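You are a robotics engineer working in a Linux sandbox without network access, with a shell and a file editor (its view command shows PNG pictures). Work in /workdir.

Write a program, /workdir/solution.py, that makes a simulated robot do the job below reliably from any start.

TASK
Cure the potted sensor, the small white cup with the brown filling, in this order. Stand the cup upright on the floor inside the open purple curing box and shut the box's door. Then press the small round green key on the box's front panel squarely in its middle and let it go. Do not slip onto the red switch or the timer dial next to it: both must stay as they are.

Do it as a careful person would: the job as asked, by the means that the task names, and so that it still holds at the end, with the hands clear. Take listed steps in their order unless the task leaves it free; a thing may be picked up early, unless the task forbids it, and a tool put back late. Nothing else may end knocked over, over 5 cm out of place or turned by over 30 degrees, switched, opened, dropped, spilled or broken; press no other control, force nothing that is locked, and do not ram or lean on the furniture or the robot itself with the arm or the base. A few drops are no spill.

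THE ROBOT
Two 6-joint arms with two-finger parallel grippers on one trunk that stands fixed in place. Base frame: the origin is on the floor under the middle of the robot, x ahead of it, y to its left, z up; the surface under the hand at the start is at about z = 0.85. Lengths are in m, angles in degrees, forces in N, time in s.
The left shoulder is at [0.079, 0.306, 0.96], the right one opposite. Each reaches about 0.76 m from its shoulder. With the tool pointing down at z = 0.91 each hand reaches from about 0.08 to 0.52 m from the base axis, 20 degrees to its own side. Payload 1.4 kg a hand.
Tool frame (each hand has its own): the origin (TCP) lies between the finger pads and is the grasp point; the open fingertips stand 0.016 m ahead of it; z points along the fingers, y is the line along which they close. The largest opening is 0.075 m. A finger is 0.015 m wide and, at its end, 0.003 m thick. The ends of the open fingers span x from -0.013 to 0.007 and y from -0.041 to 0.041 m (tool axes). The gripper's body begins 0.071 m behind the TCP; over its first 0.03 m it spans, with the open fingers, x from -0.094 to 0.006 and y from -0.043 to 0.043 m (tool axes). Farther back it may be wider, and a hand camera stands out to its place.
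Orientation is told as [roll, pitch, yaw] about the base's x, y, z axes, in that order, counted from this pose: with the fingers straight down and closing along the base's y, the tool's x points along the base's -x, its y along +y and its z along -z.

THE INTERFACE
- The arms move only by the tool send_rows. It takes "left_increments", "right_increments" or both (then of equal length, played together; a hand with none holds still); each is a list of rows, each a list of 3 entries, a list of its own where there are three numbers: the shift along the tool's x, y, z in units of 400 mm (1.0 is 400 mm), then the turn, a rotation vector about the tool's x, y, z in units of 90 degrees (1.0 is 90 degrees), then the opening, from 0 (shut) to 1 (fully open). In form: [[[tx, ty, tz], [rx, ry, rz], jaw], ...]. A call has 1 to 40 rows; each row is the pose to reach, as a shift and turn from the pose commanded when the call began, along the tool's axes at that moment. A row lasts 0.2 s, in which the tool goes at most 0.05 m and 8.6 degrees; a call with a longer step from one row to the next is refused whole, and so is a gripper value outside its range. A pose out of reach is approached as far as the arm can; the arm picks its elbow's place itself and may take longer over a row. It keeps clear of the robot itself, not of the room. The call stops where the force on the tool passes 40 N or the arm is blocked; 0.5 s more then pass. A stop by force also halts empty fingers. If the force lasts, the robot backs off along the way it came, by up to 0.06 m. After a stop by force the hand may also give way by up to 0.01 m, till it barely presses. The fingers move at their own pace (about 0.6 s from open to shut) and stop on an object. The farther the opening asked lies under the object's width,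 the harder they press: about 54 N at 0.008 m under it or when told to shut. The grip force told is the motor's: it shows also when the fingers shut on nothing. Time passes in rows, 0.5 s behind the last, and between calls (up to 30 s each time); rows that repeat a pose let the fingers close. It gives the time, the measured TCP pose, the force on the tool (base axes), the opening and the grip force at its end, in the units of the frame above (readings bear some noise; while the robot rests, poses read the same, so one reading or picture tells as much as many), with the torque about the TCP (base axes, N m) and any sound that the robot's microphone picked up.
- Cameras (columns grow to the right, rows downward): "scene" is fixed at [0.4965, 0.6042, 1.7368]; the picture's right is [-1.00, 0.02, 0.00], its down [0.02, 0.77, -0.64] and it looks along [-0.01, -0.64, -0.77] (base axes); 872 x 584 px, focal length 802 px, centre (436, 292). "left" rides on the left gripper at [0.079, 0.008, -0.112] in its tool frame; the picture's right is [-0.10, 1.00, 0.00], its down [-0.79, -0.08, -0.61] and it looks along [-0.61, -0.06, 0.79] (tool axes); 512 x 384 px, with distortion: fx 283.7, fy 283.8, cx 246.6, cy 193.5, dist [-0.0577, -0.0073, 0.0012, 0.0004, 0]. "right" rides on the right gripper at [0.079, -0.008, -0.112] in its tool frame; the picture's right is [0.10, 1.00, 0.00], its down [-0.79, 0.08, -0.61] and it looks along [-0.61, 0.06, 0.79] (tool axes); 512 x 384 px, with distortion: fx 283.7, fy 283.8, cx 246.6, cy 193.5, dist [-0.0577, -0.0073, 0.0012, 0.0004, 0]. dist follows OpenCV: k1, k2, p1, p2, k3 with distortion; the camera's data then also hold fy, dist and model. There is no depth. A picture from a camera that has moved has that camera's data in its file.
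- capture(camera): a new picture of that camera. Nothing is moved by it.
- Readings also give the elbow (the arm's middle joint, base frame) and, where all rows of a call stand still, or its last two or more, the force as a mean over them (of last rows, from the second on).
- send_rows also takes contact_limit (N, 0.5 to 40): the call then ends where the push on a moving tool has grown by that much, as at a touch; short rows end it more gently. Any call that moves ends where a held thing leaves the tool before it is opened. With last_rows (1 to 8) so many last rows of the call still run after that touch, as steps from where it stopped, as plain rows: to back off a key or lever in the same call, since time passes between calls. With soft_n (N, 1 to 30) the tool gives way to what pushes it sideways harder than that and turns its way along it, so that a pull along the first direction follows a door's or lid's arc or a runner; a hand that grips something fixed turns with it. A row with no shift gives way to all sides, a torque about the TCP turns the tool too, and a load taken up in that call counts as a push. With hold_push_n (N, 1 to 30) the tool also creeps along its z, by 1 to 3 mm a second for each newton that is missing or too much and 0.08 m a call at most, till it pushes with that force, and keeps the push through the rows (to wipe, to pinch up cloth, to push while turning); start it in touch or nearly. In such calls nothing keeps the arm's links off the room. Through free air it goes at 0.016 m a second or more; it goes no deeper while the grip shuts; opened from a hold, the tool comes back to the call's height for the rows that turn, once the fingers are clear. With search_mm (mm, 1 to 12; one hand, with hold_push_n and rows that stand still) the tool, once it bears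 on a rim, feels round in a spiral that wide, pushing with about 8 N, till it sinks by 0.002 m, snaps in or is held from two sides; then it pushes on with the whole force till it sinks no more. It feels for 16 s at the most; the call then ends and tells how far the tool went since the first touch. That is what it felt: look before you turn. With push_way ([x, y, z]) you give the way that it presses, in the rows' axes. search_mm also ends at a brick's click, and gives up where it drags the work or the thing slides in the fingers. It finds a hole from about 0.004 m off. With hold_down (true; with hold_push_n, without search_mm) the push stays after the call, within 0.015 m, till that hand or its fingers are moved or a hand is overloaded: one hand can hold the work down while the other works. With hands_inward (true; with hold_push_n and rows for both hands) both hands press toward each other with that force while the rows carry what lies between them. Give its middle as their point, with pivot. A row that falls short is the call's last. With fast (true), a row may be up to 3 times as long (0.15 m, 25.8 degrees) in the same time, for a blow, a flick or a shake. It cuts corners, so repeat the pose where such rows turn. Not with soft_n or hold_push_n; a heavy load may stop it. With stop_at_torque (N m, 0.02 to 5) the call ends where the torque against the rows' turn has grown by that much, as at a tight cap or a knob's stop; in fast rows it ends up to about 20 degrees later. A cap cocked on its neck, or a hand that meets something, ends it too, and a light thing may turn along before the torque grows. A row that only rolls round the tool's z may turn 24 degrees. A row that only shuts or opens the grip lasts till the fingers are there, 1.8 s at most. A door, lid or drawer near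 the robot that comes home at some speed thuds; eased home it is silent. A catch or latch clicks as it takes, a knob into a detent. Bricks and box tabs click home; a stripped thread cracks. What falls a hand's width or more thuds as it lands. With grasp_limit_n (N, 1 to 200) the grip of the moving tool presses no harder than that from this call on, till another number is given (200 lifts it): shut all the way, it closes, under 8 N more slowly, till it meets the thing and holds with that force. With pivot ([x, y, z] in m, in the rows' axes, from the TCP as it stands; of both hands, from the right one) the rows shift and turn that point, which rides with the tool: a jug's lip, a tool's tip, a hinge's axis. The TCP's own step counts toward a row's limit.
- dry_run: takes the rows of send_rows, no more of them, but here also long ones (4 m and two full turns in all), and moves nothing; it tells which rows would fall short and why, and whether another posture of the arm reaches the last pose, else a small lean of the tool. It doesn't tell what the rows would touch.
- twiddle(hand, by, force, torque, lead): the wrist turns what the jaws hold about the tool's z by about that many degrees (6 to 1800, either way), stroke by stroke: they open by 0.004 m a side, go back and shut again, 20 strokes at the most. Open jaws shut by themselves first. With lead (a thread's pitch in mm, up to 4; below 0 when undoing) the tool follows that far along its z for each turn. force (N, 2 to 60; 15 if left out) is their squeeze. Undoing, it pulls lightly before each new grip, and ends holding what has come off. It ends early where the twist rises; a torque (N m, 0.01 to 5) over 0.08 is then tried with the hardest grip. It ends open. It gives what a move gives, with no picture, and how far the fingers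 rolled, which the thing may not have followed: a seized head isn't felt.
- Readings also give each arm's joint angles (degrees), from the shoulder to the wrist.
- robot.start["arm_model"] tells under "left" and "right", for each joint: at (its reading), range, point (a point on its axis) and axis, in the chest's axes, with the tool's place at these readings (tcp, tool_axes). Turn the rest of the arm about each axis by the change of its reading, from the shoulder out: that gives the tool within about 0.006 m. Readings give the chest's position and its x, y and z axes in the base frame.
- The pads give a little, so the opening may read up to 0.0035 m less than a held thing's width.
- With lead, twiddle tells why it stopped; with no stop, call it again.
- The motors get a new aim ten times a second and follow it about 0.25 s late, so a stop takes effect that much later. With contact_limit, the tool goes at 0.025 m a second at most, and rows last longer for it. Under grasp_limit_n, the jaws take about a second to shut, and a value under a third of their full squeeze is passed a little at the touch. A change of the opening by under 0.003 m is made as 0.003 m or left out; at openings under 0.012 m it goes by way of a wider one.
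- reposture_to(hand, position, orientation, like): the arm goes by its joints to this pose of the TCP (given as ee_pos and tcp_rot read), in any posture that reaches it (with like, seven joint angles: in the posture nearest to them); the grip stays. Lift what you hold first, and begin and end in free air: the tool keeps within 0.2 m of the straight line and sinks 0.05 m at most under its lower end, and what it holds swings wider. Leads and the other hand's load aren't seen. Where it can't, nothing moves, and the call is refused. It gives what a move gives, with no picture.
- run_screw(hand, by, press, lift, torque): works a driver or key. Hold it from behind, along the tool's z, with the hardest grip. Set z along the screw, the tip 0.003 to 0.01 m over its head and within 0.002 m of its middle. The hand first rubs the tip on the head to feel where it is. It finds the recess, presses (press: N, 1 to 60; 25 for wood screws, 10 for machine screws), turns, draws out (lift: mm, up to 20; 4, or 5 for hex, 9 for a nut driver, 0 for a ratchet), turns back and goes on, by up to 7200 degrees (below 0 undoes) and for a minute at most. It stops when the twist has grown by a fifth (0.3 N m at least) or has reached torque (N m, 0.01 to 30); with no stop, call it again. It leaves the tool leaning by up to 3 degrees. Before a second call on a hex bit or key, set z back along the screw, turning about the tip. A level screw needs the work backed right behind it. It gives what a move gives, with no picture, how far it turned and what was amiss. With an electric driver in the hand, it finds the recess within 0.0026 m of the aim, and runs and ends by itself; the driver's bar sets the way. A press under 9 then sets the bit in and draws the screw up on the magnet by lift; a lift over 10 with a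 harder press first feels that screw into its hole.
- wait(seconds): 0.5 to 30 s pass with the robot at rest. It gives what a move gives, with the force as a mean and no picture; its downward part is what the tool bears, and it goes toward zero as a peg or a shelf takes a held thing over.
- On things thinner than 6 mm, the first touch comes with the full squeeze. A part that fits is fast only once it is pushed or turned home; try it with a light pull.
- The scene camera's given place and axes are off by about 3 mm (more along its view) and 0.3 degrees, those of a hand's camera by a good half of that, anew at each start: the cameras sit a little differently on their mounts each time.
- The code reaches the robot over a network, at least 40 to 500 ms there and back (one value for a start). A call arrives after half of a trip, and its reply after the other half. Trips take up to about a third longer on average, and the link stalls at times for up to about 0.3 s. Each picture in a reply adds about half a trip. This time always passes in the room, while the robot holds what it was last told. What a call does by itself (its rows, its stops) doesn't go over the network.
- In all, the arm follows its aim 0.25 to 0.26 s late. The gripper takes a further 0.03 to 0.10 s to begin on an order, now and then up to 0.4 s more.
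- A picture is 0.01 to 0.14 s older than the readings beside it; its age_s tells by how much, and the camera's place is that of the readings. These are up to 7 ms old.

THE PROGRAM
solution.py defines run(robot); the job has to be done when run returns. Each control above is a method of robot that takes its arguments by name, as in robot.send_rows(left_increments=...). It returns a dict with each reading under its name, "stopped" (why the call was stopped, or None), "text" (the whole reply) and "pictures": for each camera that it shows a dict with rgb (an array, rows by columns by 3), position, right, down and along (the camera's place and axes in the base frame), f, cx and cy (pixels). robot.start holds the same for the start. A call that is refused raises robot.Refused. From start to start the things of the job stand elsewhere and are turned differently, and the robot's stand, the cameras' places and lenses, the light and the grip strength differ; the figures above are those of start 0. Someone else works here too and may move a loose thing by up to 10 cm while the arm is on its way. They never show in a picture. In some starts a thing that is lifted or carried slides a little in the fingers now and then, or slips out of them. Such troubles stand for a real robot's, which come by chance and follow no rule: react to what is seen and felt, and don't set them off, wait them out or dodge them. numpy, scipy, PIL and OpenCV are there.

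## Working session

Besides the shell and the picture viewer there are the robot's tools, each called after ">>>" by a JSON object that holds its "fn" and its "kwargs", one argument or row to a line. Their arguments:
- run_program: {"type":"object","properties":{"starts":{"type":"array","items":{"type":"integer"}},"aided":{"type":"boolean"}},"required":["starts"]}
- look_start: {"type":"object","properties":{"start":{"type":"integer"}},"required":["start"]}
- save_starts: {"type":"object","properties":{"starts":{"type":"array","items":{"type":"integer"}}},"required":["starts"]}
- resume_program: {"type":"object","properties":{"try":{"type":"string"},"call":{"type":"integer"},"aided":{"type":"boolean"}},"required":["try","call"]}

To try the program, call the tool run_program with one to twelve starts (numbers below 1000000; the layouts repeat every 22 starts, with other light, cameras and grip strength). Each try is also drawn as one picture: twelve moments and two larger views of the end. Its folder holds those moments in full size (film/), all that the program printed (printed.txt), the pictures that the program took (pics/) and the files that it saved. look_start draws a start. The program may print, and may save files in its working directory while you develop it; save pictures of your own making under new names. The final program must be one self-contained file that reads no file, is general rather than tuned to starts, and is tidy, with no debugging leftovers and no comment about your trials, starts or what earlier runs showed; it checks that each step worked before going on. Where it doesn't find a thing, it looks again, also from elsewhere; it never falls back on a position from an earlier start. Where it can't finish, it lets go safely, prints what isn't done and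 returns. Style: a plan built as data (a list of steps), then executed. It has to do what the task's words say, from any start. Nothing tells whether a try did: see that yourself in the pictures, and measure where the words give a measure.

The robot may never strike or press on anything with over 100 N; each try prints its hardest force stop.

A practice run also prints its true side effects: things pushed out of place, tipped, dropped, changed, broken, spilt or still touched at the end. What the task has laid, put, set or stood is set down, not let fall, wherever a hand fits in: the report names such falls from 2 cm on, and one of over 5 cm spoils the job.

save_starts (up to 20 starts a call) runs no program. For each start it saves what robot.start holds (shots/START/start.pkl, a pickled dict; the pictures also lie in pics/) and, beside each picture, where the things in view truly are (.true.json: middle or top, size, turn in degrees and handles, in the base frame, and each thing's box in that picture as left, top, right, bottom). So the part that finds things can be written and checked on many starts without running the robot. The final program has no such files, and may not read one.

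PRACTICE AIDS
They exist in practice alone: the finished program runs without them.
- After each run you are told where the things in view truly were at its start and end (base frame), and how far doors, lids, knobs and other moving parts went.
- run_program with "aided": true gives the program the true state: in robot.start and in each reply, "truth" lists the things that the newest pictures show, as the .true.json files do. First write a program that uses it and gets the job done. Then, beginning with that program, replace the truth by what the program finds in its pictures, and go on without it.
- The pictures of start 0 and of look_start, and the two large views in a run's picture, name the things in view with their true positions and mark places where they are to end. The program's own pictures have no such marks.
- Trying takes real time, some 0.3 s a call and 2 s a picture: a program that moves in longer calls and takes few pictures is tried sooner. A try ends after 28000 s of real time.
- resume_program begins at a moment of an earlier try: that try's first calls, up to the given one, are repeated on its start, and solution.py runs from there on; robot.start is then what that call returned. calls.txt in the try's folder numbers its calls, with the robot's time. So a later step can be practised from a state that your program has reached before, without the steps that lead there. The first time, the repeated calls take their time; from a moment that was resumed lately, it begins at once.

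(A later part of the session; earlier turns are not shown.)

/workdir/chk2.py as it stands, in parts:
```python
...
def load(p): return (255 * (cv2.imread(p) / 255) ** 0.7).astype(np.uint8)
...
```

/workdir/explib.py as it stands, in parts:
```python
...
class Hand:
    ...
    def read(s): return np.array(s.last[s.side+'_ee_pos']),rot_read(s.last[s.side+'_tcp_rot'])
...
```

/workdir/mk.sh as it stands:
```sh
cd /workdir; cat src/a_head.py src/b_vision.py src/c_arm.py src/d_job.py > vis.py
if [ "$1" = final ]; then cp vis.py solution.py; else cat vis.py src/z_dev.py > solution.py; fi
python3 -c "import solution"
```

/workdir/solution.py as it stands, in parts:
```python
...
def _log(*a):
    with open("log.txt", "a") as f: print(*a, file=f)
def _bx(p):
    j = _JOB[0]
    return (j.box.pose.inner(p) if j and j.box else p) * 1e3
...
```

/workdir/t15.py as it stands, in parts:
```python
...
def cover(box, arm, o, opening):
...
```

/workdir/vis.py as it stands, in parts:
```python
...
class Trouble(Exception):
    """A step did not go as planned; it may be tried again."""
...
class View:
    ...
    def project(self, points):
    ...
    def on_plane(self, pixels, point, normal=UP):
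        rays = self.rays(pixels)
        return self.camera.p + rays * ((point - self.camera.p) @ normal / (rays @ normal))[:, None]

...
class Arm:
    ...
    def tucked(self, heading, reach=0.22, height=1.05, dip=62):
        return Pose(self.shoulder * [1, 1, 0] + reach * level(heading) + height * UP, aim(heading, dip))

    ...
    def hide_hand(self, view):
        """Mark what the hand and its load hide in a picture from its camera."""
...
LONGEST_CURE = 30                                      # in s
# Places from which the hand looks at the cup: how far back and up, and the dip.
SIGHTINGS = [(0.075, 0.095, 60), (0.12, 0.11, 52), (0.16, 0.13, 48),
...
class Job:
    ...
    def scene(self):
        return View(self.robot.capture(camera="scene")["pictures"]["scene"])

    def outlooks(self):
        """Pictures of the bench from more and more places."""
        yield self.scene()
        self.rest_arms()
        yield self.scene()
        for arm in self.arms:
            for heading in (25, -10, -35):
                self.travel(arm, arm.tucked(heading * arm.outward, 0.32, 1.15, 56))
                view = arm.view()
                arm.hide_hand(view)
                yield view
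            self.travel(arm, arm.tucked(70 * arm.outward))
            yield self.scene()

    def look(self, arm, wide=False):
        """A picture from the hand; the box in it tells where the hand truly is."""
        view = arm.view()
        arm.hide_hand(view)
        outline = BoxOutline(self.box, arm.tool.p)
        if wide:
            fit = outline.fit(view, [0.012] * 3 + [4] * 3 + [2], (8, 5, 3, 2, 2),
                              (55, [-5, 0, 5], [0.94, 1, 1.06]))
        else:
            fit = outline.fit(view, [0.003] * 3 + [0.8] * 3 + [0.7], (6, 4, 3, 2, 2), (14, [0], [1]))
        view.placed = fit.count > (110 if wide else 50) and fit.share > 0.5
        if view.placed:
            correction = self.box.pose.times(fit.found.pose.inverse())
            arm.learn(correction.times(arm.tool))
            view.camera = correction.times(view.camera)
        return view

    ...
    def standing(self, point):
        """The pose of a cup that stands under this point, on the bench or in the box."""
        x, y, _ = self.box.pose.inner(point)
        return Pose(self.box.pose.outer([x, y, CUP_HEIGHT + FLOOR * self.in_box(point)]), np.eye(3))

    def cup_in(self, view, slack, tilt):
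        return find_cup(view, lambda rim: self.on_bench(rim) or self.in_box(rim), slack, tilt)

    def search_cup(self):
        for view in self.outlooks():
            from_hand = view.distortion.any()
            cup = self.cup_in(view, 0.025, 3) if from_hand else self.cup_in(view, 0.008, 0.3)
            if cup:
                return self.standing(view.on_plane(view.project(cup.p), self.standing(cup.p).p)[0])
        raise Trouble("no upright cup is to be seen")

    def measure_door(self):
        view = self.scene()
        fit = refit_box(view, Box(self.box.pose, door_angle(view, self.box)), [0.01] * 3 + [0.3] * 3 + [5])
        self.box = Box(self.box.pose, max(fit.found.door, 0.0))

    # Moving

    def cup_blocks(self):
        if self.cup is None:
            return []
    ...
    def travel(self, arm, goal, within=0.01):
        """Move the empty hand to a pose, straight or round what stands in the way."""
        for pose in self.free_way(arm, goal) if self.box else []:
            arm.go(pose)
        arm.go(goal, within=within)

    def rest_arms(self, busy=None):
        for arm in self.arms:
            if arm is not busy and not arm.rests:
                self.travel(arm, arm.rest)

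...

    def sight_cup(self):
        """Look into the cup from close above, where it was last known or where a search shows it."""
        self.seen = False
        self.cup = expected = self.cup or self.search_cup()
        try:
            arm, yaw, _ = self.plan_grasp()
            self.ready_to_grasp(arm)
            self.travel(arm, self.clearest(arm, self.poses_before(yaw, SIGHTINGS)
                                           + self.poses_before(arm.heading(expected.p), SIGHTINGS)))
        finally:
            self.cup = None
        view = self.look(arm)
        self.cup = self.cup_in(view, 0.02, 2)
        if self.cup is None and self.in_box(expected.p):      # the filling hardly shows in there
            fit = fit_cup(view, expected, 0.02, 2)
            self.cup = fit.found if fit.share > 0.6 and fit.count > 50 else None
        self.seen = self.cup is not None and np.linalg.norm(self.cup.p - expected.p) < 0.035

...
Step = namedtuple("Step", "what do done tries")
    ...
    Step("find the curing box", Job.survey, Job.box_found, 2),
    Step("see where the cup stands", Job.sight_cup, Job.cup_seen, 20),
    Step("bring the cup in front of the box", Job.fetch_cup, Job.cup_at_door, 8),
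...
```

```bash
cd /workdir && cat > t17.py <<'EOF'
import pickle, sys, numpy as np, types, itertools
from multiprocessing import Pool
sys.argv = ['', '[]']
src = open('t15.py').read().split('O = eval')[0]
exec(src)
H = list(range(-40, 71, 10))
S = [(r, h, d) for r in (.2, .24, .28, .32, .36) for h in (1.05, 1.1, 1.15) for d in (56, 62, 68)]
def one(s):
    out = {}
    for hd in H:
        ms = []
        for box in boxes:
            tot = np.zeros((len(xs), len(ys)), int)
            for arm in arms:
                c = cover(box, arm, (hd, *s), 0.0)
                if c is None: tot = None; break
                tot = tot | c
            if tot is None: ms = None; break
            ms.append(tot)
        out[hd] = None if ms is None else np.array(ms)
    return out
if __name__ == '__main__':
    with Pool(8) as p: R = p.map(one, S)
    pickle.dump((H, S, R, xs, ys), open('cov.pkl', 'wb'))
    for s, r in zip(S, R): print(s, [h for h in H if r[h] is None])
EOF
nproc; time OMP_NUM_THREADS=1 python3 t17.py
```

```text
2
(0.2, 1.05, 56) []
(0.2, 1.05, 62) []
(0.2, 1.05, 68) []
(0.2, 1.1, 56) []
(0.2, 1.1, 62) []
(0.2, 1.1, 68) [-40, -30, -20, -10, 0, 10, 20, 30, 40, 50, 60, 70]
(0.2, 1.15, 56) [-40, -30, -20, -10, 0, 10, 20, 30, 40, 50, 60, 70]
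(0.2, 1.15, 62) [-40, -30, -20, -10, 0, 10, 20, 30, 40, 50, 60, 70]
(0.2, 1.15, 68) [-40, -30, -20, -10, 0, 10, 20, 30, 40, 50, 60, 70]
(0.24, 1.05, 56) []
(0.24, 1.05, 62) []
(0.24, 1.05, 68) []
(0.24, 1.1, 56) []
(0.24, 1.1, 62) []
(0.24, 1.1, 68) []
(0.24, 1.15, 56) []
(0.24, 1.15, 62) [-40, -30, -20, -10, 0, 10, 20, 30, 40, 50, 60, 70]
(0.24, 1.15, 68) [-40, -30, -20, -10, 0, 10, 20, 30, 40, 50, 60, 70]
(0.28, 1.05, 56) [-20, -10]
(0.28, 1.05, 62) [-20, -10]
(0.28, 1.05, 68) [-20, -10]
(0.28, 1.1, 56) [-20]
(0.28, 1.1, 62) [-20]
(0.28, 1.1, 68) [-20]
(0.28, 1.15, 56) []
(0.28, 1.15, 62) [-40, -30, -20, -10, 0, 10, 20, 30, 40, 50, 60, 70]
(0.28, 1.15, 68) [-40, -30, -20, -10, 0, 10, 20, 30, 40, 50, 60, 70]
(0.32, 1.05, 56) [-30, -20, -10]
(0.32, 1.05, 62) [-30, -20, -10]
(0.32, 1.05, 68) [-30, -20, -10]
(0.32, 1.1, 56) [-20, -10]
(0.32, 1.1, 62) [-20, -10]
(0.32, 1.1, 68) [-20, -10]
(0.32, 1.15, 56) []
(0.32, 1.15, 62) [-40, -30, -20, -10, 0, 10, 20, 30, 40, 50, 60, 70]
(0.32, 1.15, 68) [-40, -30, -20, -10, 0, 10, 20, 30, 40, 50, 60, 70]
(0.36, 1.05, 56) [-30, -20, -10, 0]
(0.36, 1.05, 62) [-30, -20, -10, 0]
(0.36, 1.05, 68) [-30, -20, -10, 0, 20]
(0.36, 1.1, 56) [-30, -20, -10]
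(0.36, 1.1, 62) [-30, -20, -10]
(0.36, 1.1, 68) [-30, -20, -10]
(0.36, 1.15, 56) []
(0.36, 1.15, 62) [-40, -30, -20, -10, 0, 10, 20, 30, 40, 50, 60, 70]
(0.36, 1.15, 68) [-40, -30, -20, -10, 0, 10, 20, 30, 40, 50, 60, 70]
real	0m30.966s
user	1m0.763s
sys	0m0.103s
```

```bash
cd /workdir && cat > t18.py <<'EOF'
import pickle, numpy as np, itertools
H, S, R, xs, ys = pickle.load(open('cov.pkl', 'rb'))
X, Y = np.meshgrid(xs, ys, indexing='ij')
free = ~(((X > -0.03) & (Y > -0.39)) | ((X > -0.05) & (Y < -0.585)))
W = free * np.where((Y < -0.33) & (X < 0.08), 1.0, 0.3)
W = W[None] * np.array([2, 1, 1, 1])[:, None, None]
res = []
opts = []
for s, r in zip(S, R):
    for n in (3, 4):
        for st in (20, 30, 40):
            for h0 in H:
                hs = [h0 - st * k for k in range(n)]
                if all(h in r and r[h] is not None for h in hs):
                    opts.append((s, hs, np.any([r[h] for h in hs], 0)))
print(len(opts))
M = np.array([o[2].ravel() for o in opts]).astype(float); w = W.ravel() / W.sum()
one = M @ w
both = one[:, None] + one[None] - (M * w) @ M.T
n = np.array([len(o[1]) for o in opts])
for tot in (6, 7, 8):
    B = np.where(n[:, None] + n[None] == tot, both, 0)
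    for k in np.argsort(-B.ravel())[:12:2]:
        i, j = divmod(k, len(opts)); print(tot, round(B[i, j], 3), opts[i][:2], opts[j][:2])
same = [(both[i, j], opts[i][:2], opts[j][:2]) for i in range(len(opts)) for j in range(i) if opts[i][1] == opts[j][1]]
for r in sorted(same, key=lambda r: -r[0])[:8]: print(r)
EOF
python3 t18.py
```

```text
605
6 0.976 ((0.28, 1.15, 56), [40, 0, -40]) ((0.2, 1.05, 68), [70, 50, 30])
6 0.976 ((0.2, 1.05, 68), [70, 40, 10]) ((0.28, 1.15, 56), [40, 0, -40])
6 0.976 ((0.2, 1.05, 68), [60, 40, 20]) ((0.28, 1.15, 56), [40, 0, -40])
6 0.976 ((0.32, 1.1, 68), [30, 0, -30]) ((0.2, 1.05, 68), [70, 50, 30])
6 0.976 ((0.2, 1.05, 68), [60, 40, 20]) ((0.32, 1.1, 68), [30, 0, -30])
6 0.976 ((0.32, 1.1, 68), [30, 0, -30]) ((0.2, 1.05, 68), [70, 40, 10])
7 0.981 ((0.2, 1.05, 68), [60, 30, 0, -30]) ((0.32, 1.15, 56), [40, 10, -20])
7 0.98 ((0.2, 1.05, 68), [70, 40, 10, -20]) ((0.32, 1.15, 56), [60, 20, -20])
7 0.979 ((0.2, 1.05, 68), [70, 40, 10, -20]) ((0.28, 1.15, 56), [30, 0, -30])
7 0.979 ((0.28, 1.15, 56), [40, 0, -40]) ((0.2, 1.05, 68), [70, 40, 10, -20])
7 0.979 ((0.32, 1.1, 68), [60, 30, 0, -30]) ((0.2, 1.05, 68), [70, 50, 30])
7 0.979 ((0.32, 1.1, 68), [60, 30, 0, -30]) ((0.2, 1.05, 68), [60, 30, 0])
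8 0.986 ((0.32, 1.15, 56), [40, 20, 0, -20]) ((0.2, 1.05, 68), [70, 40, 10, -20])
8 0.985 ((0.32, 1.15, 56), [50, 20, -10, -40]) ((0.2, 1.05, 68), [70, 40, 10, -20])
8 0.984 ((0.2, 1.05, 68), [70, 40, 10, -20]) ((0.32, 1.15, 56), [60, 30, 0, -30])
8 0.982 ((0.2, 1.05, 68), [60, 30, 0, -30]) ((0.32, 1.15, 56), [70, 40, 10, -20])
8 0.981 ((0.2, 1.05, 68), [60, 30, 0, -30]) ((0.32, 1.15, 56), [40, 20, 0, -20])
8 0.98 ((0.32, 1.15, 56), [60, 30, 0, -30]) ((0.2, 1.05, 68), [60, 30, 0, -30])
(np.float64(0.9798063623789743), ((0.32, 1.15, 56), [60, 30, 0, -30]), ((0.2, 1.05, 68), [60, 30, 0, -30]))
(np.float64(0.9786998616874112), ((0.32, 1.1, 68), [60, 30, 0, -30]), ((0.2, 1.05, 68), [60, 30, 0, -30]))
(np.float64(0.9777316735822941), ((0.32, 1.15, 56), [70, 40, 10, -20]), ((0.2, 1.05, 68), [70, 40, 10, -20]))
(np.float64(0.9774550484094029), ((0.28, 1.15, 56), [70, 40, 10, -20]), ((0.2, 1.05, 68), [70, 40, 10, -20]))
(np.float64(0.9773167358229576), ((0.28, 1.15, 56), [60, 30, 0, -30]), ((0.2, 1.05, 68), [60, 30, 0, -30]))
(np.float64(0.9724757952973698), ((0.32, 1.1, 62), [60, 30, 0, -30]), ((0.2, 1.05, 68), [60, 30, 0, -30]))
(np.float64(0.9717842323651431), ((0.32, 1.15, 56), [50, 20, -10, -40]), ((0.2, 1.05, 68), [50, 20, -10, -40]))
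(np.float64(0.9712309820193618), ((0.32, 1.15, 56), [40, 20, 0, -20]), ((0.2, 1.05, 68), [40, 20, 0, -20]))
```

```bash
cd /workdir && python3 - <<'EOF'
p='src/d_job.py'; s=open(p).read()
s=s.lstrip('\n')
s=s.replace('''# Places from which the hand looks at the cup''','''# Places from which a hand looks over the bench: its heading outward, reach, height and dip.
OUTLOOKS = ([(heading, 0.2, 1.05, 68) for heading in (10, -20, 40, 70)]
            + [(heading, 0.32, 1.15, 56) for heading in (40, 0, -35)])
# Places from which the hand looks at the cup''')
old=s[s.index('    def outlooks(self):'):s.index('    def look(self, arm')]
new='''    def outlooks(self):
        """Pictures of the bench from more and more places, and with the arms hiding other parts of it."""
        yield self.scene()
        for arm in self.arms:
            self.rest_arms()
            yield self.scene()
            for heading, *place in OUTLOOKS:
                self.travel(arm, arm.tucked(heading * arm.outward, *place))
                yield self.scene()
                view = arm.view()
                arm.hide_hand(view)
                yield view

'''
s=s.replace(old,new)
old=s[s.index('    def search_cup(self):'):s.index('    def measure_door(self):')]
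s=s.replace(old,'')
s=s.replace('''    def sight_cup(self):
        """Look into the cup from close above, where it was last known or where a search shows it."""
        self.seen = False
        self.cup = expected = self.cup or self.search_cup()
''','''    def search_cup(self):
        """Look over the bench till a picture shows roughly where the cup stands."""
        for view in self.outlooks():
            from_hand = view.distortion.any()
            cup = self.cup_in(view, 0.025, 3) if from_hand else self.cup_in(view, 0.008, 0.3)
            if cup:
                self.cup = self.standing(view.on_plane(view.project(cup.p), self.standing(cup.p).p)[0])
                return
        raise Trouble("no upright cup is to be seen")

    def cup_found(self):
        return self.cup is not None

    def sight_cup(self):
        """Look into the cup from close above the place where it was last known."""
        expected, self.seen = self.cup, False
''')
s=s.replace('''    Step("see where the cup stands"''','''    Step("find the cup", Job.search_cup, Job.cup_found, 10),
    Step("see where the cup stands"''')
s=s.replace("Job.cup_seen, 20)","Job.cup_seen, 20)")
open(p,'w').write(s)
EOF
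cat > src/x_noscene.py <<'EOF'


# ---- development only: the scene camera does not show the cup
_ci = Job.cup_in
def _hand_only(self, view, slack, tilt):
    r = _ci(self, view, slack, tilt) if view.distortion.any() else None
    if view.distortion.any(): _log("   cup_in", view.n, r and _bx(r.p))
    return r
Job.cup_in = _hand_only
EOF
sh mk.sh && cat src/x_noscene.py >> solution.py && python3 -c "import solution" && sed -n '/def sight_cup/,/def cup_seen/p' vis.py
```

```text
    def sight_cup(self):
        """Look into the cup from close above the place where it was last known."""
        expected, self.seen = self.cup, False
        try:
            arm, yaw, _ = self.plan_grasp()
            self.ready_to_grasp(arm)
            self.travel(arm, self.clearest(arm, self.poses_before(yaw, SIGHTINGS)
                                           + self.poses_before(arm.heading(expected.p), SIGHTINGS)))
        finally:
            self.cup = None
        view = self.look(arm)
        self.cup = self.cup_in(view, 0.02, 2)
        if self.cup is None and self.in_box(expected.p):      # the filling hardly shows in there
            fit = fit_cup(view, expected, 0.02, 2)
            self.cup = fit.found if fit.share > 0.6 and fit.count > 50 else None
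        self.seen = self.cup is not None and np.linalg.norm(self.cup.p - expected.p) < 0.035

    def cup_seen(self):
```

>>> {"fn": "run_program", "kwargs": {
  "starts": [95,9,17,21,0,8],
  "aided": true
}}

```text
start 95: the program ran to its end; ended at 220 s after 108 calls; force stops 0; side effects: none; picture: runs/023_start95/film.png
truly, at the start (base frame, m): potted sensor cup middle [0.465, -0.334, 0.873], turned 134.0 degrees; curing box floor top [0.76, 0.018, 0.885], turned -90.0 degrees; curing box door middle [0.504, 0.143, 0.976], turned to 90.0 degrees (shut 0.0, open 110.0); curing box start key middle [0.63, -0.177, 0.912], slid to -0.0 (shut 0.0, open 0.003); curing box power switch middle [0.628, -0.13, 0.912], turned to 7.0 degrees (shut -7.0, open 7.0); curing box timer dial middle [0.619, -0.155, 0.978], turned to 20.0 degrees (shut -70.0, open 70.0); loaded board middle [0.48, 0.27, 0.851], turned -90.0 degrees; vacuum chamber pump switch middle [0.586, -0.725, 0.91], turned to -7.0 degrees (shut -7.0, open 7.0); reflow oven drawer middle [0.621, 0.56, 0.909], slid to 0.0 (shut 0.0, open 0.23); lacquered board middle [0.47, -0.2, 0.856], turned -90.0 degrees; power boards drawer middle [0.638, -0.68, 0.665], slid to 0.0 (shut 0.0, open 0.425); vacuum chamber lid middle [0.718, -0.57, 0.97], turned to -0.0 degrees (shut 0.0, open 100.0)
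truly, at the end (base frame, m): curing box door middle [0.639, 0.022, 0.976], turned to 0.0 degrees (shut 0.0, open 110.0); curing box start key middle [0.63, -0.177, 0.912], slid to -0.0 (shut 0.0, open 0.003); curing box power switch middle [0.628, -0.13, 0.912], turned to 7.0 degrees (shut -7.0, open 7.0); curing box timer dial middle [0.619, -0.155, 0.978], turned to 20.0 degrees (shut -70.0, open 70.0); reflow oven profile dial middle [0.557, 0.51, 1.015], turned to -70.0 degrees (shut -70.0, open 70.0); reflow oven start key middle [0.568, 0.43, 1.03], slid to -0.0 (shut 0.0, open 0.003); loaded board middle [0.48, 0.27, 0.851], turned -90.0 degrees; lacquered board middle [0.47, -0.2, 0.856], turned -90.0 degrees; reflow oven drawer middle [0.621, 0.56, 0.909], slid to 0.0 (shut 0.0, open 0.23); reflow oven power switch middle [0.566, 0.725, 1.03], turned to -7.0 degrees (shut -7.0, open 7.0)
truly, parts that move: curing box door turns from 0 (shut) to 110 (open) degrees: 90 at the start, 0 to 90 on the way, 0 at the end; curing box start key slides from 0 (shut) to 3 (open) mm: -0 at the start, -0 to 3 on the way, -0 at the end; curing box power switch turns from -7 (shut) to 7 (open) degrees: 7 at the start, 7 to 7 on the way, 7 at the end; curing box timer dial turns from -70 (shut) to 70 (open) degrees: 20 at the start, 20 to 20 on the way, 20 at the end; vacuum chamber pump switch turns from -7 (shut) to 7 (open) degrees: -7 at the start, -7 to -7 on the way, -7 at the end; reflow oven drawer slides from 0 (shut) to 230 (open) mm: 0 at the start, 0 to 0 on the way, 0 at the end; power boards drawer slides from 0 (shut) to 425 (open) mm: 0 at the start, 0 to 0 on the way, 0 at the end; vacuum chamber lid turns from 0 (shut) to 100 (open) degrees: -0 at the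 start, -0 to -0 on the way, -0 at the end
The cup is in the shut box, the start key was pressed and the cure has run.

start 9: the program ran to its end; ended at 236 s after 114 calls; force stops 0; side effects: none; picture: runs/023_start9/film.png
truly, at the start (base frame, m): potted sensor cup middle [0.446, -0.565, 0.873], turned -154.0 degrees; curing box door middle [0.669, -0.185, 0.976], turned to 90.0 degrees (shut 0.0, open 110.0); curing box start key middle [0.532, -0.5, 0.912], slid to -0.0 (shut 0.0, open 0.003); curing box power switch middle [0.564, -0.465, 0.912], turned to 7.0 degrees (shut -7.0, open 7.0); curing box timer dial middle [0.54, -0.476, 0.978], turned to 20.0 degrees (shut -70.0, open 70.0); vacuum chamber pump switch middle [0.114, -0.856, 0.91], turned to -7.0 degrees (shut -7.0, open 7.0); vacuum chamber lid middle [0.317, -0.84, 0.97], turned to -0.0 degrees (shut 0.0, open 100.0); lacquered board middle [0.403, -0.403, 0.856], turned -135.0 degrees; power boards drawer middle [0.182, -0.861, 0.665], slid to 0.0 (shut 0.0, open 0.425); vacuum chamber middle [0.245, -0.902, 0.944], turned -135.0 degrees; scrap drawer middle [0.182, -0.861, 0.5], slid to 0.0 (shut 0.0, open 0.425)
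truly, at the end (base frame, m): curing box door middle [0.68, -0.366, 0.976], turned to 0.0 degrees (shut 0.0, open 110.0); curing box start key middle [0.532, -0.5, 0.912], slid to -0.0 (shut 0.0, open 0.003); curing box power switch middle [0.564, -0.465, 0.912], turned to 7.0 degrees (shut -7.0, open 7.0); curing box timer dial middle [0.54, -0.476, 0.978], turned to 20.0 degrees (shut -70.0, open 70.0); lacquered board middle [0.403, -0.403, 0.856], turned -135.0 degrees; vacuum chamber lid middle [0.317, -0.84, 0.97], turned to -0.0 degrees (shut 0.0, open 100.0); vacuum chamber pump switch middle [0.114, -0.856, 0.91], turned to -7.0 degrees (shut -7.0, open 7.0)
truly, parts that move: curing box door turns from 0 (shut) to 110 (open) degrees: 90 at the start, -0 to 90 on the way, 0 at the end; curing box start key slides from 0 (shut) to 3 (open) mm: -0 at the start, -0 to 3 on the way, -0 at the end; curing box power switch turns from -7 (shut) to 7 (open) degrees: 7 at the start, 7 to 7 on the way, 7 at the end; curing box timer dial turns from -70 (shut) to 70 (open) degrees: 20 at the start, 20 to 20 on the way, 20 at the end; vacuum chamber pump switch turns from -7 (shut) to 7 (open) degrees: -7 at the start, -7 to -7 on the way, -7 at the end; vacuum chamber lid turns from 0 (shut) to 100 (open) degrees: -0 at the start, -0 to -0 on the way, -0 at the end; power boards drawer slides from 0 (shut) to 425 (open) mm: 0 at the start, 0 to 0 on the way, 0 at the end; scrap drawer slides from 0 (shut) to 425 (open) mm: 0 at the start, 0 to 0 on the way, 0 at the end
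Trouble: the cup is not in front of the hand
The cup is in the shut box, the start key was pressed and the cure has run.

start 17: the program ran to its end; ended at 210 s after 106 calls; force stops 0; side effects: none; picture: runs/023_start17/film.png
truly, at the start (base frame, m): potted sensor cup middle [0.44, -0.453, 0.873], turned 118.0 degrees; curing box door middle [0.504, 0.143, 0.976], turned to 90.0 degrees (shut 0.0, open 110.0); curing box start key middle [0.63, -0.177, 0.912], slid to -0.0 (shut 0.0, open 0.003); curing box power switch middle [0.628, -0.13, 0.912], turned to 7.0 degrees (shut -7.0, open 7.0); curing box timer dial middle [0.619, -0.155, 0.978], turned to 20.0 degrees (shut -70.0, open 70.0); loaded board middle [0.48, 0.27, 0.851], turned -90.0 degrees; reflow oven start key middle [0.568, 0.43, 1.03], slid to -0.0 (shut 0.0, open 0.003); vacuum chamber pump switch middle [0.586, -0.725, 0.91], turned to -7.0 degrees (shut -7.0, open 7.0); reflow oven drawer middle [0.621, 0.56, 0.909], slid to 0.0 (shut 0.0, open 0.23); lacquered board middle [0.47, -0.2, 0.856], turned -90.0 degrees; power boards drawer middle [0.638, -0.68, 0.665], slid to 0.0 (shut 0.0, open 0.425); vacuum chamber lid middle [0.718, -0.57, 0.97], turned to -0.0 degrees (shut 0.0, open 100.0)
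truly, at the end (base frame, m): curing box door middle [0.639, 0.022, 0.976], turned to 0.0 degrees (shut 0.0, open 110.0); curing box start key middle [0.63, -0.177, 0.912], slid to -0.0 (shut 0.0, open 0.003); curing box power switch middle [0.628, -0.13, 0.912], turned to 7.0 degrees (shut -7.0, open 7.0); curing box timer dial middle [0.619, -0.155, 0.978], turned to 20.0 degrees (shut -70.0, open 70.0); reflow oven start key middle [0.568, 0.43, 1.03], slid to -0.0 (shut 0.0, open 0.003); loaded board middle [0.48, 0.27, 0.851], turned -90.0 degrees; lacquered board middle [0.47, -0.2, 0.856], turned -90.0 degrees; reflow oven drawer middle [0.621, 0.56, 0.909], slid to 0.0 (shut 0.0, open 0.23)
truly, parts that move: curing box door turns from 0 (shut) to 110 (open) degrees: 90 at the start, 0 to 90 on the way, 0 at the end; curing box start key slides from 0 (shut) to 3 (open) mm: -0 at the start, -0 to 3 on the way, -0 at the end; curing box power switch turns from -7 (shut) to 7 (open) degrees: 7 at the start, 7 to 7 on the way, 7 at the end; curing box timer dial turns from -70 (shut) to 70 (open) degrees: 20 at the start, 20 to 20 on the way, 20 at the end; reflow oven start key slides from 0 (shut) to 3 (open) mm: -0 at the start, -0 to -0 on the way, -0 at the end; vacuum chamber pump switch turns from -7 (shut) to 7 (open) degrees: -7 at the start, -7 to -7 on the way, -7 at the end; reflow oven drawer slides from 0 (shut) to 230 (open) mm: 0 at the start, 0 to 0 on the way, 0 at the end; power boards drawer slides from 0 (shut) to 425 (open) mm: 0 at the start, 0 to 0 on the way, 0 at the end
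Trouble: the cup is not in front of the hand
The cup is in the shut box, the start key was pressed and the cure has run.

start 21: the program ran to its end; ended at 218 s after 97 calls; force stops 0; side effects: none; picture: runs/023_start21/film.png
truly, at the start (base frame, m): potted sensor cup middle [0.381, -0.26, 0.873], turned -64.0 degrees; curing box door middle [0.454, 0.193, 0.976], turned to 90.0 degrees (shut 0.0, open 110.0); curing box start key middle [0.58, -0.127, 0.912], slid to -0.0 (shut 0.0, open 0.003); curing box power switch middle [0.578, -0.08, 0.912], turned to 7.0 degrees (shut -7.0, open 7.0); curing box timer dial middle [0.569, -0.105, 0.978], turned to 20.0 degrees (shut -70.0, open 70.0); loaded board middle [0.43, 0.32, 0.851], turned -90.0 degrees; lacquered board middle [0.42, -0.15, 0.856], turned -90.0 degrees; reflow oven drawer middle [0.571, 0.61, 0.909], slid to 0.0 (shut 0.0, open 0.23); vacuum chamber lid middle [0.668, -0.52, 0.97], turned to -0.0 degrees (shut 0.0, open 100.0); vacuum chamber pump switch middle [0.536, -0.675, 0.91], turned to -7.0 degrees (shut -7.0, open 7.0); reflow oven middle [0.7, 0.61, 0.99], turned -90.0 degrees
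truly, at the end (base frame, m): curing box door middle [0.589, 0.072, 0.976], turned to 0.0 degrees (shut 0.0, open 110.0); curing box start key middle [0.58, -0.127, 0.912], slid to -0.0 (shut 0.0, open 0.003); curing box power switch middle [0.578, -0.08, 0.912], turned to 7.0 degrees (shut -7.0, open 7.0); curing box timer dial middle [0.569, -0.105, 0.978], turned to 20.0 degrees (shut -70.0, open 70.0); loaded board middle [0.43, 0.32, 0.851], turned -90.0 degrees; vacuum chamber pump switch middle [0.536, -0.675, 0.91], turned to -7.0 degrees (shut -7.0, open 7.0); lacquered board middle [0.42, -0.15, 0.856], turned -90.0 degrees
truly, parts that move: curing box door turns from 0 (shut) to 110 (open) degrees: 90 at the start, 0 to 90 on the way, 0 at the end; curing box start key slides from 0 (shut) to 3 (open) mm: -0 at the start, -0 to 3 on the way, -0 at the end; curing box power switch turns from -7 (shut) to 7 (open) degrees: 7 at the start, 7 to 7 on the way, 7 at the end; curing box timer dial turns from -70 (shut) to 70 (open) degrees: 20 at the start, 20 to 20 on the way, 20 at the end; reflow oven drawer slides from 0 (shut) to 230 (open) mm: 0 at the start, 0 to 0 on the way, 0 at the end; vacuum chamber lid turns from 0 (shut) to 100 (open) degrees: -0 at the start, -0 to -0 on the way, -0 at the end; vacuum chamber pump switch turns from -7 (shut) to 7 (open) degrees: -7 at the start, -7 to -7 on the way, -7 at the end
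The cup is in the shut box, the start key was pressed and the cure has run.

start 0: the program ran to its end; ended at 244 s after 124 calls; force stops 0; side effects: none; picture: runs/023_start0/film.png
truly, at the start (base frame, m): potted sensor cup middle [0.587, -0.198, 0.873], turned 60.0 degrees; curing box door middle [0.504, 0.243, 0.976], turned to 90.0 degrees (shut 0.0, open 110.0); curing box start key middle [0.63, -0.077, 0.912], slid to -0.0 (shut 0.0, open 0.003); curing box power switch middle [0.628, -0.03, 0.912], turned to 7.0 degrees (shut -7.0, open 7.0); curing box timer dial middle [0.619, -0.055, 0.978], turned to 20.0 degrees (shut -70.0, open 70.0); loaded board middle [0.48, 0.37, 0.851], turned -90.0 degrees; lacquered board middle [0.47, -0.1, 0.856], turned -90.0 degrees; reflow oven drawer middle [0.621, 0.66, 0.909], slid to 0.0 (shut 0.0, open 0.23); vacuum chamber lid middle [0.718, -0.47, 0.97], turned to -0.0 degrees (shut 0.0, open 100.0); vacuum chamber pump switch middle [0.586, -0.625, 0.91], turned to -7.0 degrees (shut -7.0, open 7.0); power boards drawer middle [0.638, -0.58, 0.665], slid to 0.0 (shut 0.0, open 0.425)
truly, at the end (base frame, m): curing box door middle [0.639, 0.122, 0.976], turned to 0.0 degrees (shut 0.0, open 110.0); curing box start key middle [0.63, -0.077, 0.912], slid to -0.0 (shut 0.0, open 0.003); curing box power switch middle [0.628, -0.03, 0.912], turned to 7.0 degrees (shut -7.0, open 7.0); curing box timer dial middle [0.619, -0.055, 0.978], turned to 20.0 degrees (shut -70.0, open 70.0); vacuum chamber pump switch middle [0.586, -0.625, 0.91], turned to -7.0 degrees (shut -7.0, open 7.0)
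truly, parts that move: curing box door turns from 0 (shut) to 110 (open) degrees: 90 at the start, 0 to 90 on the way, 0 at the end; curing box start key slides from 0 (shut) to 3 (open) mm: -0 at the start, -0 to 3 on the way, -0 at the end; curing box power switch turns from -7 (shut) to 7 (open) degrees: 7 at the start, 7 to 7 on the way, 7 at the end; curing box timer dial turns from -70 (shut) to 70 (open) degrees: 20 at the start, 20 to 20 on the way, 20 at the end; reflow oven drawer slides from 0 (shut) to 230 (open) mm: 0 at the start, 0 to 0 on the way, 0 at the end; vacuum chamber lid turns from 0 (shut) to 100 (open) degrees: -0 at the start, -0 to -0 on the way, -0 at the end; vacuum chamber pump switch turns from -7 (shut) to 7 (open) degrees: -7 at the start, -7 to -7 on the way, -7 at the end; power boards drawer slides from 0 (shut) to 425 (open) mm: 0 at the start, 0 to 0 on the way, 0 at the end
Trouble: the cup is not in front of the hand
The cup is in the shut box, the start key was pressed and the cure has run.

start 8: the program ran to its end; ended at 240 s after 117 calls; force stops 0; side effects: none; picture: runs/023_start8/film.png
truly, at the start (base frame, m): potted sensor cup middle [0.623, -0.345, 0.873], turned -121.0 degrees; curing box door middle [0.504, 0.143, 0.976], turned to 90.0 degrees (shut 0.0, open 110.0); curing box start key middle [0.63, -0.177, 0.912], slid to -0.0 (shut 0.0, open 0.003); curing box power switch middle [0.628, -0.13, 0.912], turned to 7.0 degrees (shut -7.0, open 7.0); curing box timer dial middle [0.619, -0.155, 0.978], turned to 20.0 degrees (shut -70.0, open 70.0); loaded board middle [0.48, 0.27, 0.851], turned -90.0 degrees; lacquered board middle [0.47, -0.2, 0.856], turned -90.0 degrees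; reflow oven start key middle [0.568, 0.43, 1.03], slid to -0.0 (shut 0.0, open 0.003); reflow oven profile dial middle [0.557, 0.51, 1.015], turned to -70.0 degrees (shut -70.0, open 70.0); reflow oven drawer middle [0.621, 0.56, 0.909], slid to 0.0 (shut 0.0, open 0.23); vacuum chamber lid middle [0.718, -0.57, 0.97], turned to -0.0 degrees (shut 0.0, open 100.0)
truly, at the end (base frame, m): curing box door middle [0.639, 0.022, 0.976], turned to 0.0 degrees (shut 0.0, open 110.0); curing box start key middle [0.63, -0.177, 0.912], slid to -0.0 (shut 0.0, open 0.003); curing box power switch middle [0.628, -0.13, 0.912], turned to 7.0 degrees (shut -7.0, open 7.0); curing box timer dial middle [0.619, -0.155, 0.978], turned to 20.0 degrees (shut -70.0, open 70.0); reflow oven profile dial middle [0.557, 0.51, 1.015], turned to -70.0 degrees (shut -70.0, open 70.0); reflow oven start key middle [0.568, 0.43, 1.03], slid to -0.0 (shut 0.0, open 0.003); loaded board middle [0.48, 0.27, 0.851], turned -90.0 degrees; lacquered board middle [0.47, -0.2, 0.856], turned -90.0 degrees; reflow oven drawer middle [0.621, 0.56, 0.909], slid to 0.0 (shut 0.0, open 0.23)
truly, parts that move: curing box door turns from 0 (shut) to 110 (open) degrees: 90 at the start, 0 to 90 on the way, 0 at the end; curing box start key slides from 0 (shut) to 3 (open) mm: -0 at the start, -0 to 3 on the way, -0 at the end; curing box power switch turns from -7 (shut) to 7 (open) degrees: 7 at the start, 7 to 7 on the way, 7 at the end; curing box timer dial turns from -70 (shut) to 70 (open) degrees: 20 at the start, 20 to 20 on the way, 20 at the end; reflow oven start key slides from 0 (shut) to 3 (open) mm: -0 at the start, -0 to -0 on the way, -0 at the end; reflow oven profile dial turns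 from -70 (shut) to 70 (open) degrees: -70 at the start, -70 to -70 on the way, -70 at the end; reflow oven drawer slides from 0 (shut) to 230 (open) mm: 0 at the start, 0 to 0 on the way, 0 at the end; vacuum chamber lid turns from 0 (shut) to 100 (open) degrees: -0 at the start, -0 to -0 on the way, -0 at the end
Trouble: the cup is not in front of the hand
The cup is in the shut box, the start key was pressed and the cure has run.
```

```bash
cd /workdir && for s in 95 9 17 21 0 8; do echo "== $s"; grep -E "search_cup|cup_in|TROUBLE|display|^sight|^fetch|^load" runs/023_start$s/log.txt | tr '\n' ';' | cut -c1-900; echo; grep "TRUE cup" runs/023_start$s/log.txt | awk '{$1="";$2="";print}' | uniq | tail -2; done
```

```text
== 95
search_cup t=27;   cup_in 10 [-181.8 -477.9   37.1];sight_cup t=33;   cup_in 13 [-168.5 -481.4   44. ];fetch_cup t=44;sight_cup t=74;   cup_in 19 [ -83.7 -145.8   44. ];load_cup t=76;sight_cup t=110;   cup_in 24 [  63.4 -170.2   79.9];   display 0.05 0.412 ;   display 0.04 0.251 change 0.167;   display 0.04 0.246 change 0.010;   display 0.03 0.325 change 0.084;

  [ 64. -170. 80.5] tilt 0 door 90.0
  [ 64. -170. 80.5] tilt 0 door 0.0
== 9
search_cup t=28;   cup_in 10 [ -17.  -443.9   41.6];sight_cup t=34;   cup_in 13 [ -20.  -435.3   45.7];fetch_cup t=45;TROUBLE the cup is not in front of the hand;sight_cup t=48;   cup_in 16 [ -87.3 -420.5   45.9];sight_cup t=52;   cup_in 17 [ -88.5 -420.9   45.9];fetch_cup t=54;sight_cup t=85;   cup_in 23 [ -87.8 -145.3   44. ];load_cup t=86;sight_cup t=118;   cup_in 28 [  68.1 -150.1   79.9];   display 0.10 0.406 ;   display 0.06 0.252 change 0.153;   display 0.06 0.264 change 0.015;   display 0.05 0.332 change 0.077;

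  [ 69.3 -149.9 80.5] tilt 0 door 90.0
  [ 69.3 -149.9 80.5] tilt 0 door 35.2
== 17
search_cup t=27;   cup_in 10 [-186.2 -603.6   49.3];sight_cup t=32;   cup_in 13 [-190.8 -604.1   43.3];fetch_cup t=43;TROUBLE the cup is not in front of the hand;sight_cup t=45;   cup_in 16 [-178.3 -667.4   42.8];sight_cup t=48;   cup_in 17 [-178.4 -670.    43.4];fetch_cup t=50;sight_cup t=84;   cup_in 23 [ -85.8 -157.5   44. ];load_cup t=85;sight_cup t=117;   cup_in 28 [  69.6 -160.1   78.6];   display 0.12 0.370 ;   display 0.07 0.242 change 0.171;   display 0.07 0.253 change 0.018;   display 0.06 0.300 change 0.092;

  [ 68. -161. 80.5] tilt 0 door 90.0
  [ 69. -161. 80.5] tilt 0 door 0.0
== 21
search_cup t=30;   cup_in 10 [-190.6 -459.8   54.7];sight_cup t=36;   cup_in 13 [-201.  -461.2   44.9];fetch_cup t=48;sight_cup t=81;   cup_in 19 [ -85.6 -145.    44.1];load_cup t=83;sight_cup t=117;   cup_in 24 [  69.3 -147.9   79.5];   display 0.04 0.393 ;   display 0.06 0.249 change 0.152;   display 0.06 0.254 change 0.007;   display 0.04 0.325 change 0.082;

  [ 69. -148. 80.5] tilt 0 door 90.0
  [ 69. -148. 80.5] tilt 0 door 0.0
== 0
search_cup t=27;   cup_in 10 [ -51.4 -456.1   33.2];sight_cup t=33;   cup_in 13 [ -47.5 -448.7   44.7];fetch_cup t=44;TROUBLE the cup is not in front of the hand;sight_cup t=47;   cup_in 16 None;search_cup t=50;   cup_in 20 None;   cup_in 22 [-173.4 -485.9   62.7];sight_cup t=60;   cup_in 23 [-142.3 -476.8   44.9];fetch_cup t=64;sight_cup t=95;   cup_in 31 [ -85.6 -174.7   45.1];load_cup t=112;sight_cup t=142;   cup_in 36 [  66.6 -178.5   81.3];   display 0.10 0.415 ;   display 0.03 0.252 change 0.145;   display 0.03 0.254 change 0.013;   display 0.02 0.325 change 0.077;

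  [ 68. -180. 80.5] tilt 0 door 90.0
  [ 68. -180. 80.5] tilt 0 door 0.0
== 8
search_cup t=29;   cup_in 10 None;   cup_in 12 [  -1.4 -483.9   64.6];sight_cup t=38;   cup_in 15 [  -9.5 -496.2   44.7];sight_cup t=51;   cup_in 16 [  -8.3 -496.2   44.3];fetch_cup t=54;TROUBLE the cup is not in front of the hand;sight_cup t=56;   cup_in 19 [  53.  -476.2   45. ];sight_cup t=60;   cup_in 20 [  54.3 -475.8   45.4];fetch_cup t=63;sight_cup t=99;   cup_in 26 [ -84.6 -157.1   43.5];load_cup t=101;sight_cup t=138;   cup_in 31 [  68.3 -159.9   78.6];   display 0.04 0.385 ;   display 0.06 0.240 change 0.156;   display 0.06 0.230 change 0.016;   display 0.05 0.317 change 0.102;

  [ 67. -160. 80.5] tilt 0 door 90.0
  [ 67. -160. 80.5] tilt 0 door 0.0
```

```bash
cd /workdir && sh mk.sh final && awk 'length>120{print FILENAME": "FNR}' solution.py; wc -l solution.py; python3 - <<'EOF'
import ast, re, collections
src = open('/workdir/solution.py').read()
tree = ast.parse(src)
names = set()
for n in ast.walk(tree):
    if isinstance(n, (ast.FunctionDef, ast.ClassDef)): names.add(n.name)
    if isinstance(n, ast.Name) and isinstance(n.ctx, ast.Store): names.add(n.id)
    if isinstance(n, ast.Attribute) and isinstance(n.ctx, ast.Store): names.add(n.attr)
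    if isinstance(n, ast.alias): names.add(n.asname or n.name)
for k in sorted(names):
    if len(re.findall(r'\b' + re.escape(k) + r'\b', src)) < 2: print('once:', k)
EOF
grep -n -i -E "open\(|pickle|truth|debug|trial|start [0-9]|imwrite" solution.py; sed -n '/^# -* job/,/^class Job/p' solution.py; sed -n '/^Step = /,$p' solution.py
```

```text
1302 solution.py
# --------------------------------------------------------------------------------------- job

OPEN = 0.075
GRIP_DEPTH = 0.007                                     # of the tool under the cup's rim
STEEP, FLAT = 45.0, 31.0                               # dips of the fingers: to fetch, and to load
LANE = -0.088                                          # x of the free strip of bench along the box
CARRY, HOVER = 0.026, 0.011                            # of the cup's foot over bench and box floor
ON_FLOOR, DEEP_ENOUGH = 0.046, 0.06                    # least x of the cup: to stand, and to stay
PUSH_HEIGHT = 0.221                                    # on the door's frame, above its handle
LONGEST_CURE = 30                                      # in s
# Places from which a hand looks over the bench: its heading outward, reach, height and dip.
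OUTLOOKS = ([(heading, 0.2, 1.05, 68) for heading in (10, -20, 40, 70)]
            + [(heading, 0.32, 1.15, 56) for heading in (40, 0, -35)])
# Places from which the hand looks at the cup: how far back and up, and the dip.
SIGHTINGS = [(0.075, 0.095, 60), (0.12, 0.11, 52), (0.16, 0.13, 48),
             (0.2, 0.14, 46), (0.25, 0.16, 46), (0.32, 0.17, 44)]
LINE_UPS = [(0.035, 0.06, STEEP), (0.055, 0.06, STEEP), (0.075, 0.06, STEEP)]

Loading = namedtuple("Loading", "arm x y yaw dip")


class Job:
Step = namedtuple("Step", "what do done tries")

PLAN = [
    Step("find the curing box", Job.survey, Job.box_found, 2),
    Step("find the cup", Job.search_cup, Job.cup_found, 10),
    Step("see where the cup stands", Job.sight_cup, Job.cup_seen, 20),
    Step("bring the cup in front of the box", Job.fetch_cup, Job.cup_at_door, 8),
    Step("stand the cup in the box", Job.load_cup, Job.cup_in_box, 8),
    Step("have the cup well clear of the doorway", Job.nudge_cup, Job.cup_well_inside, 3),
    Step("shut the door", Job.shut_door, Job.door_shut, 5),
    Step("press the start key", Job.press_key, Job.cure_started, 3),
    Step("see the cure run to its end", Job.await_cure, Job.cure_over, 1),
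    Step("take the hands away", Job.rest_arms, Job.hands_clear, 3),
]


def run(robot):
    """Work on the first step whose check fails, till all hold or that step has had its tries."""
    job, tries = Job(robot), Counter()
    while pending := list(dropwhile(lambda step: step.done(job), PLAN)):
        step = pending[0]
        if tries[step] == step.tries:
            job.attempt(Job.recover)
            job.attempt(Job.rest_arms)
            print("Not done:", "; ".join(step.what for step in pending))
            return
        tries[step] += 1
        if not job.attempt(step.do):
            job.attempt(Job.recover)
    print("The cup is in the shut box, the start key was pressed and the cure has run.")
```

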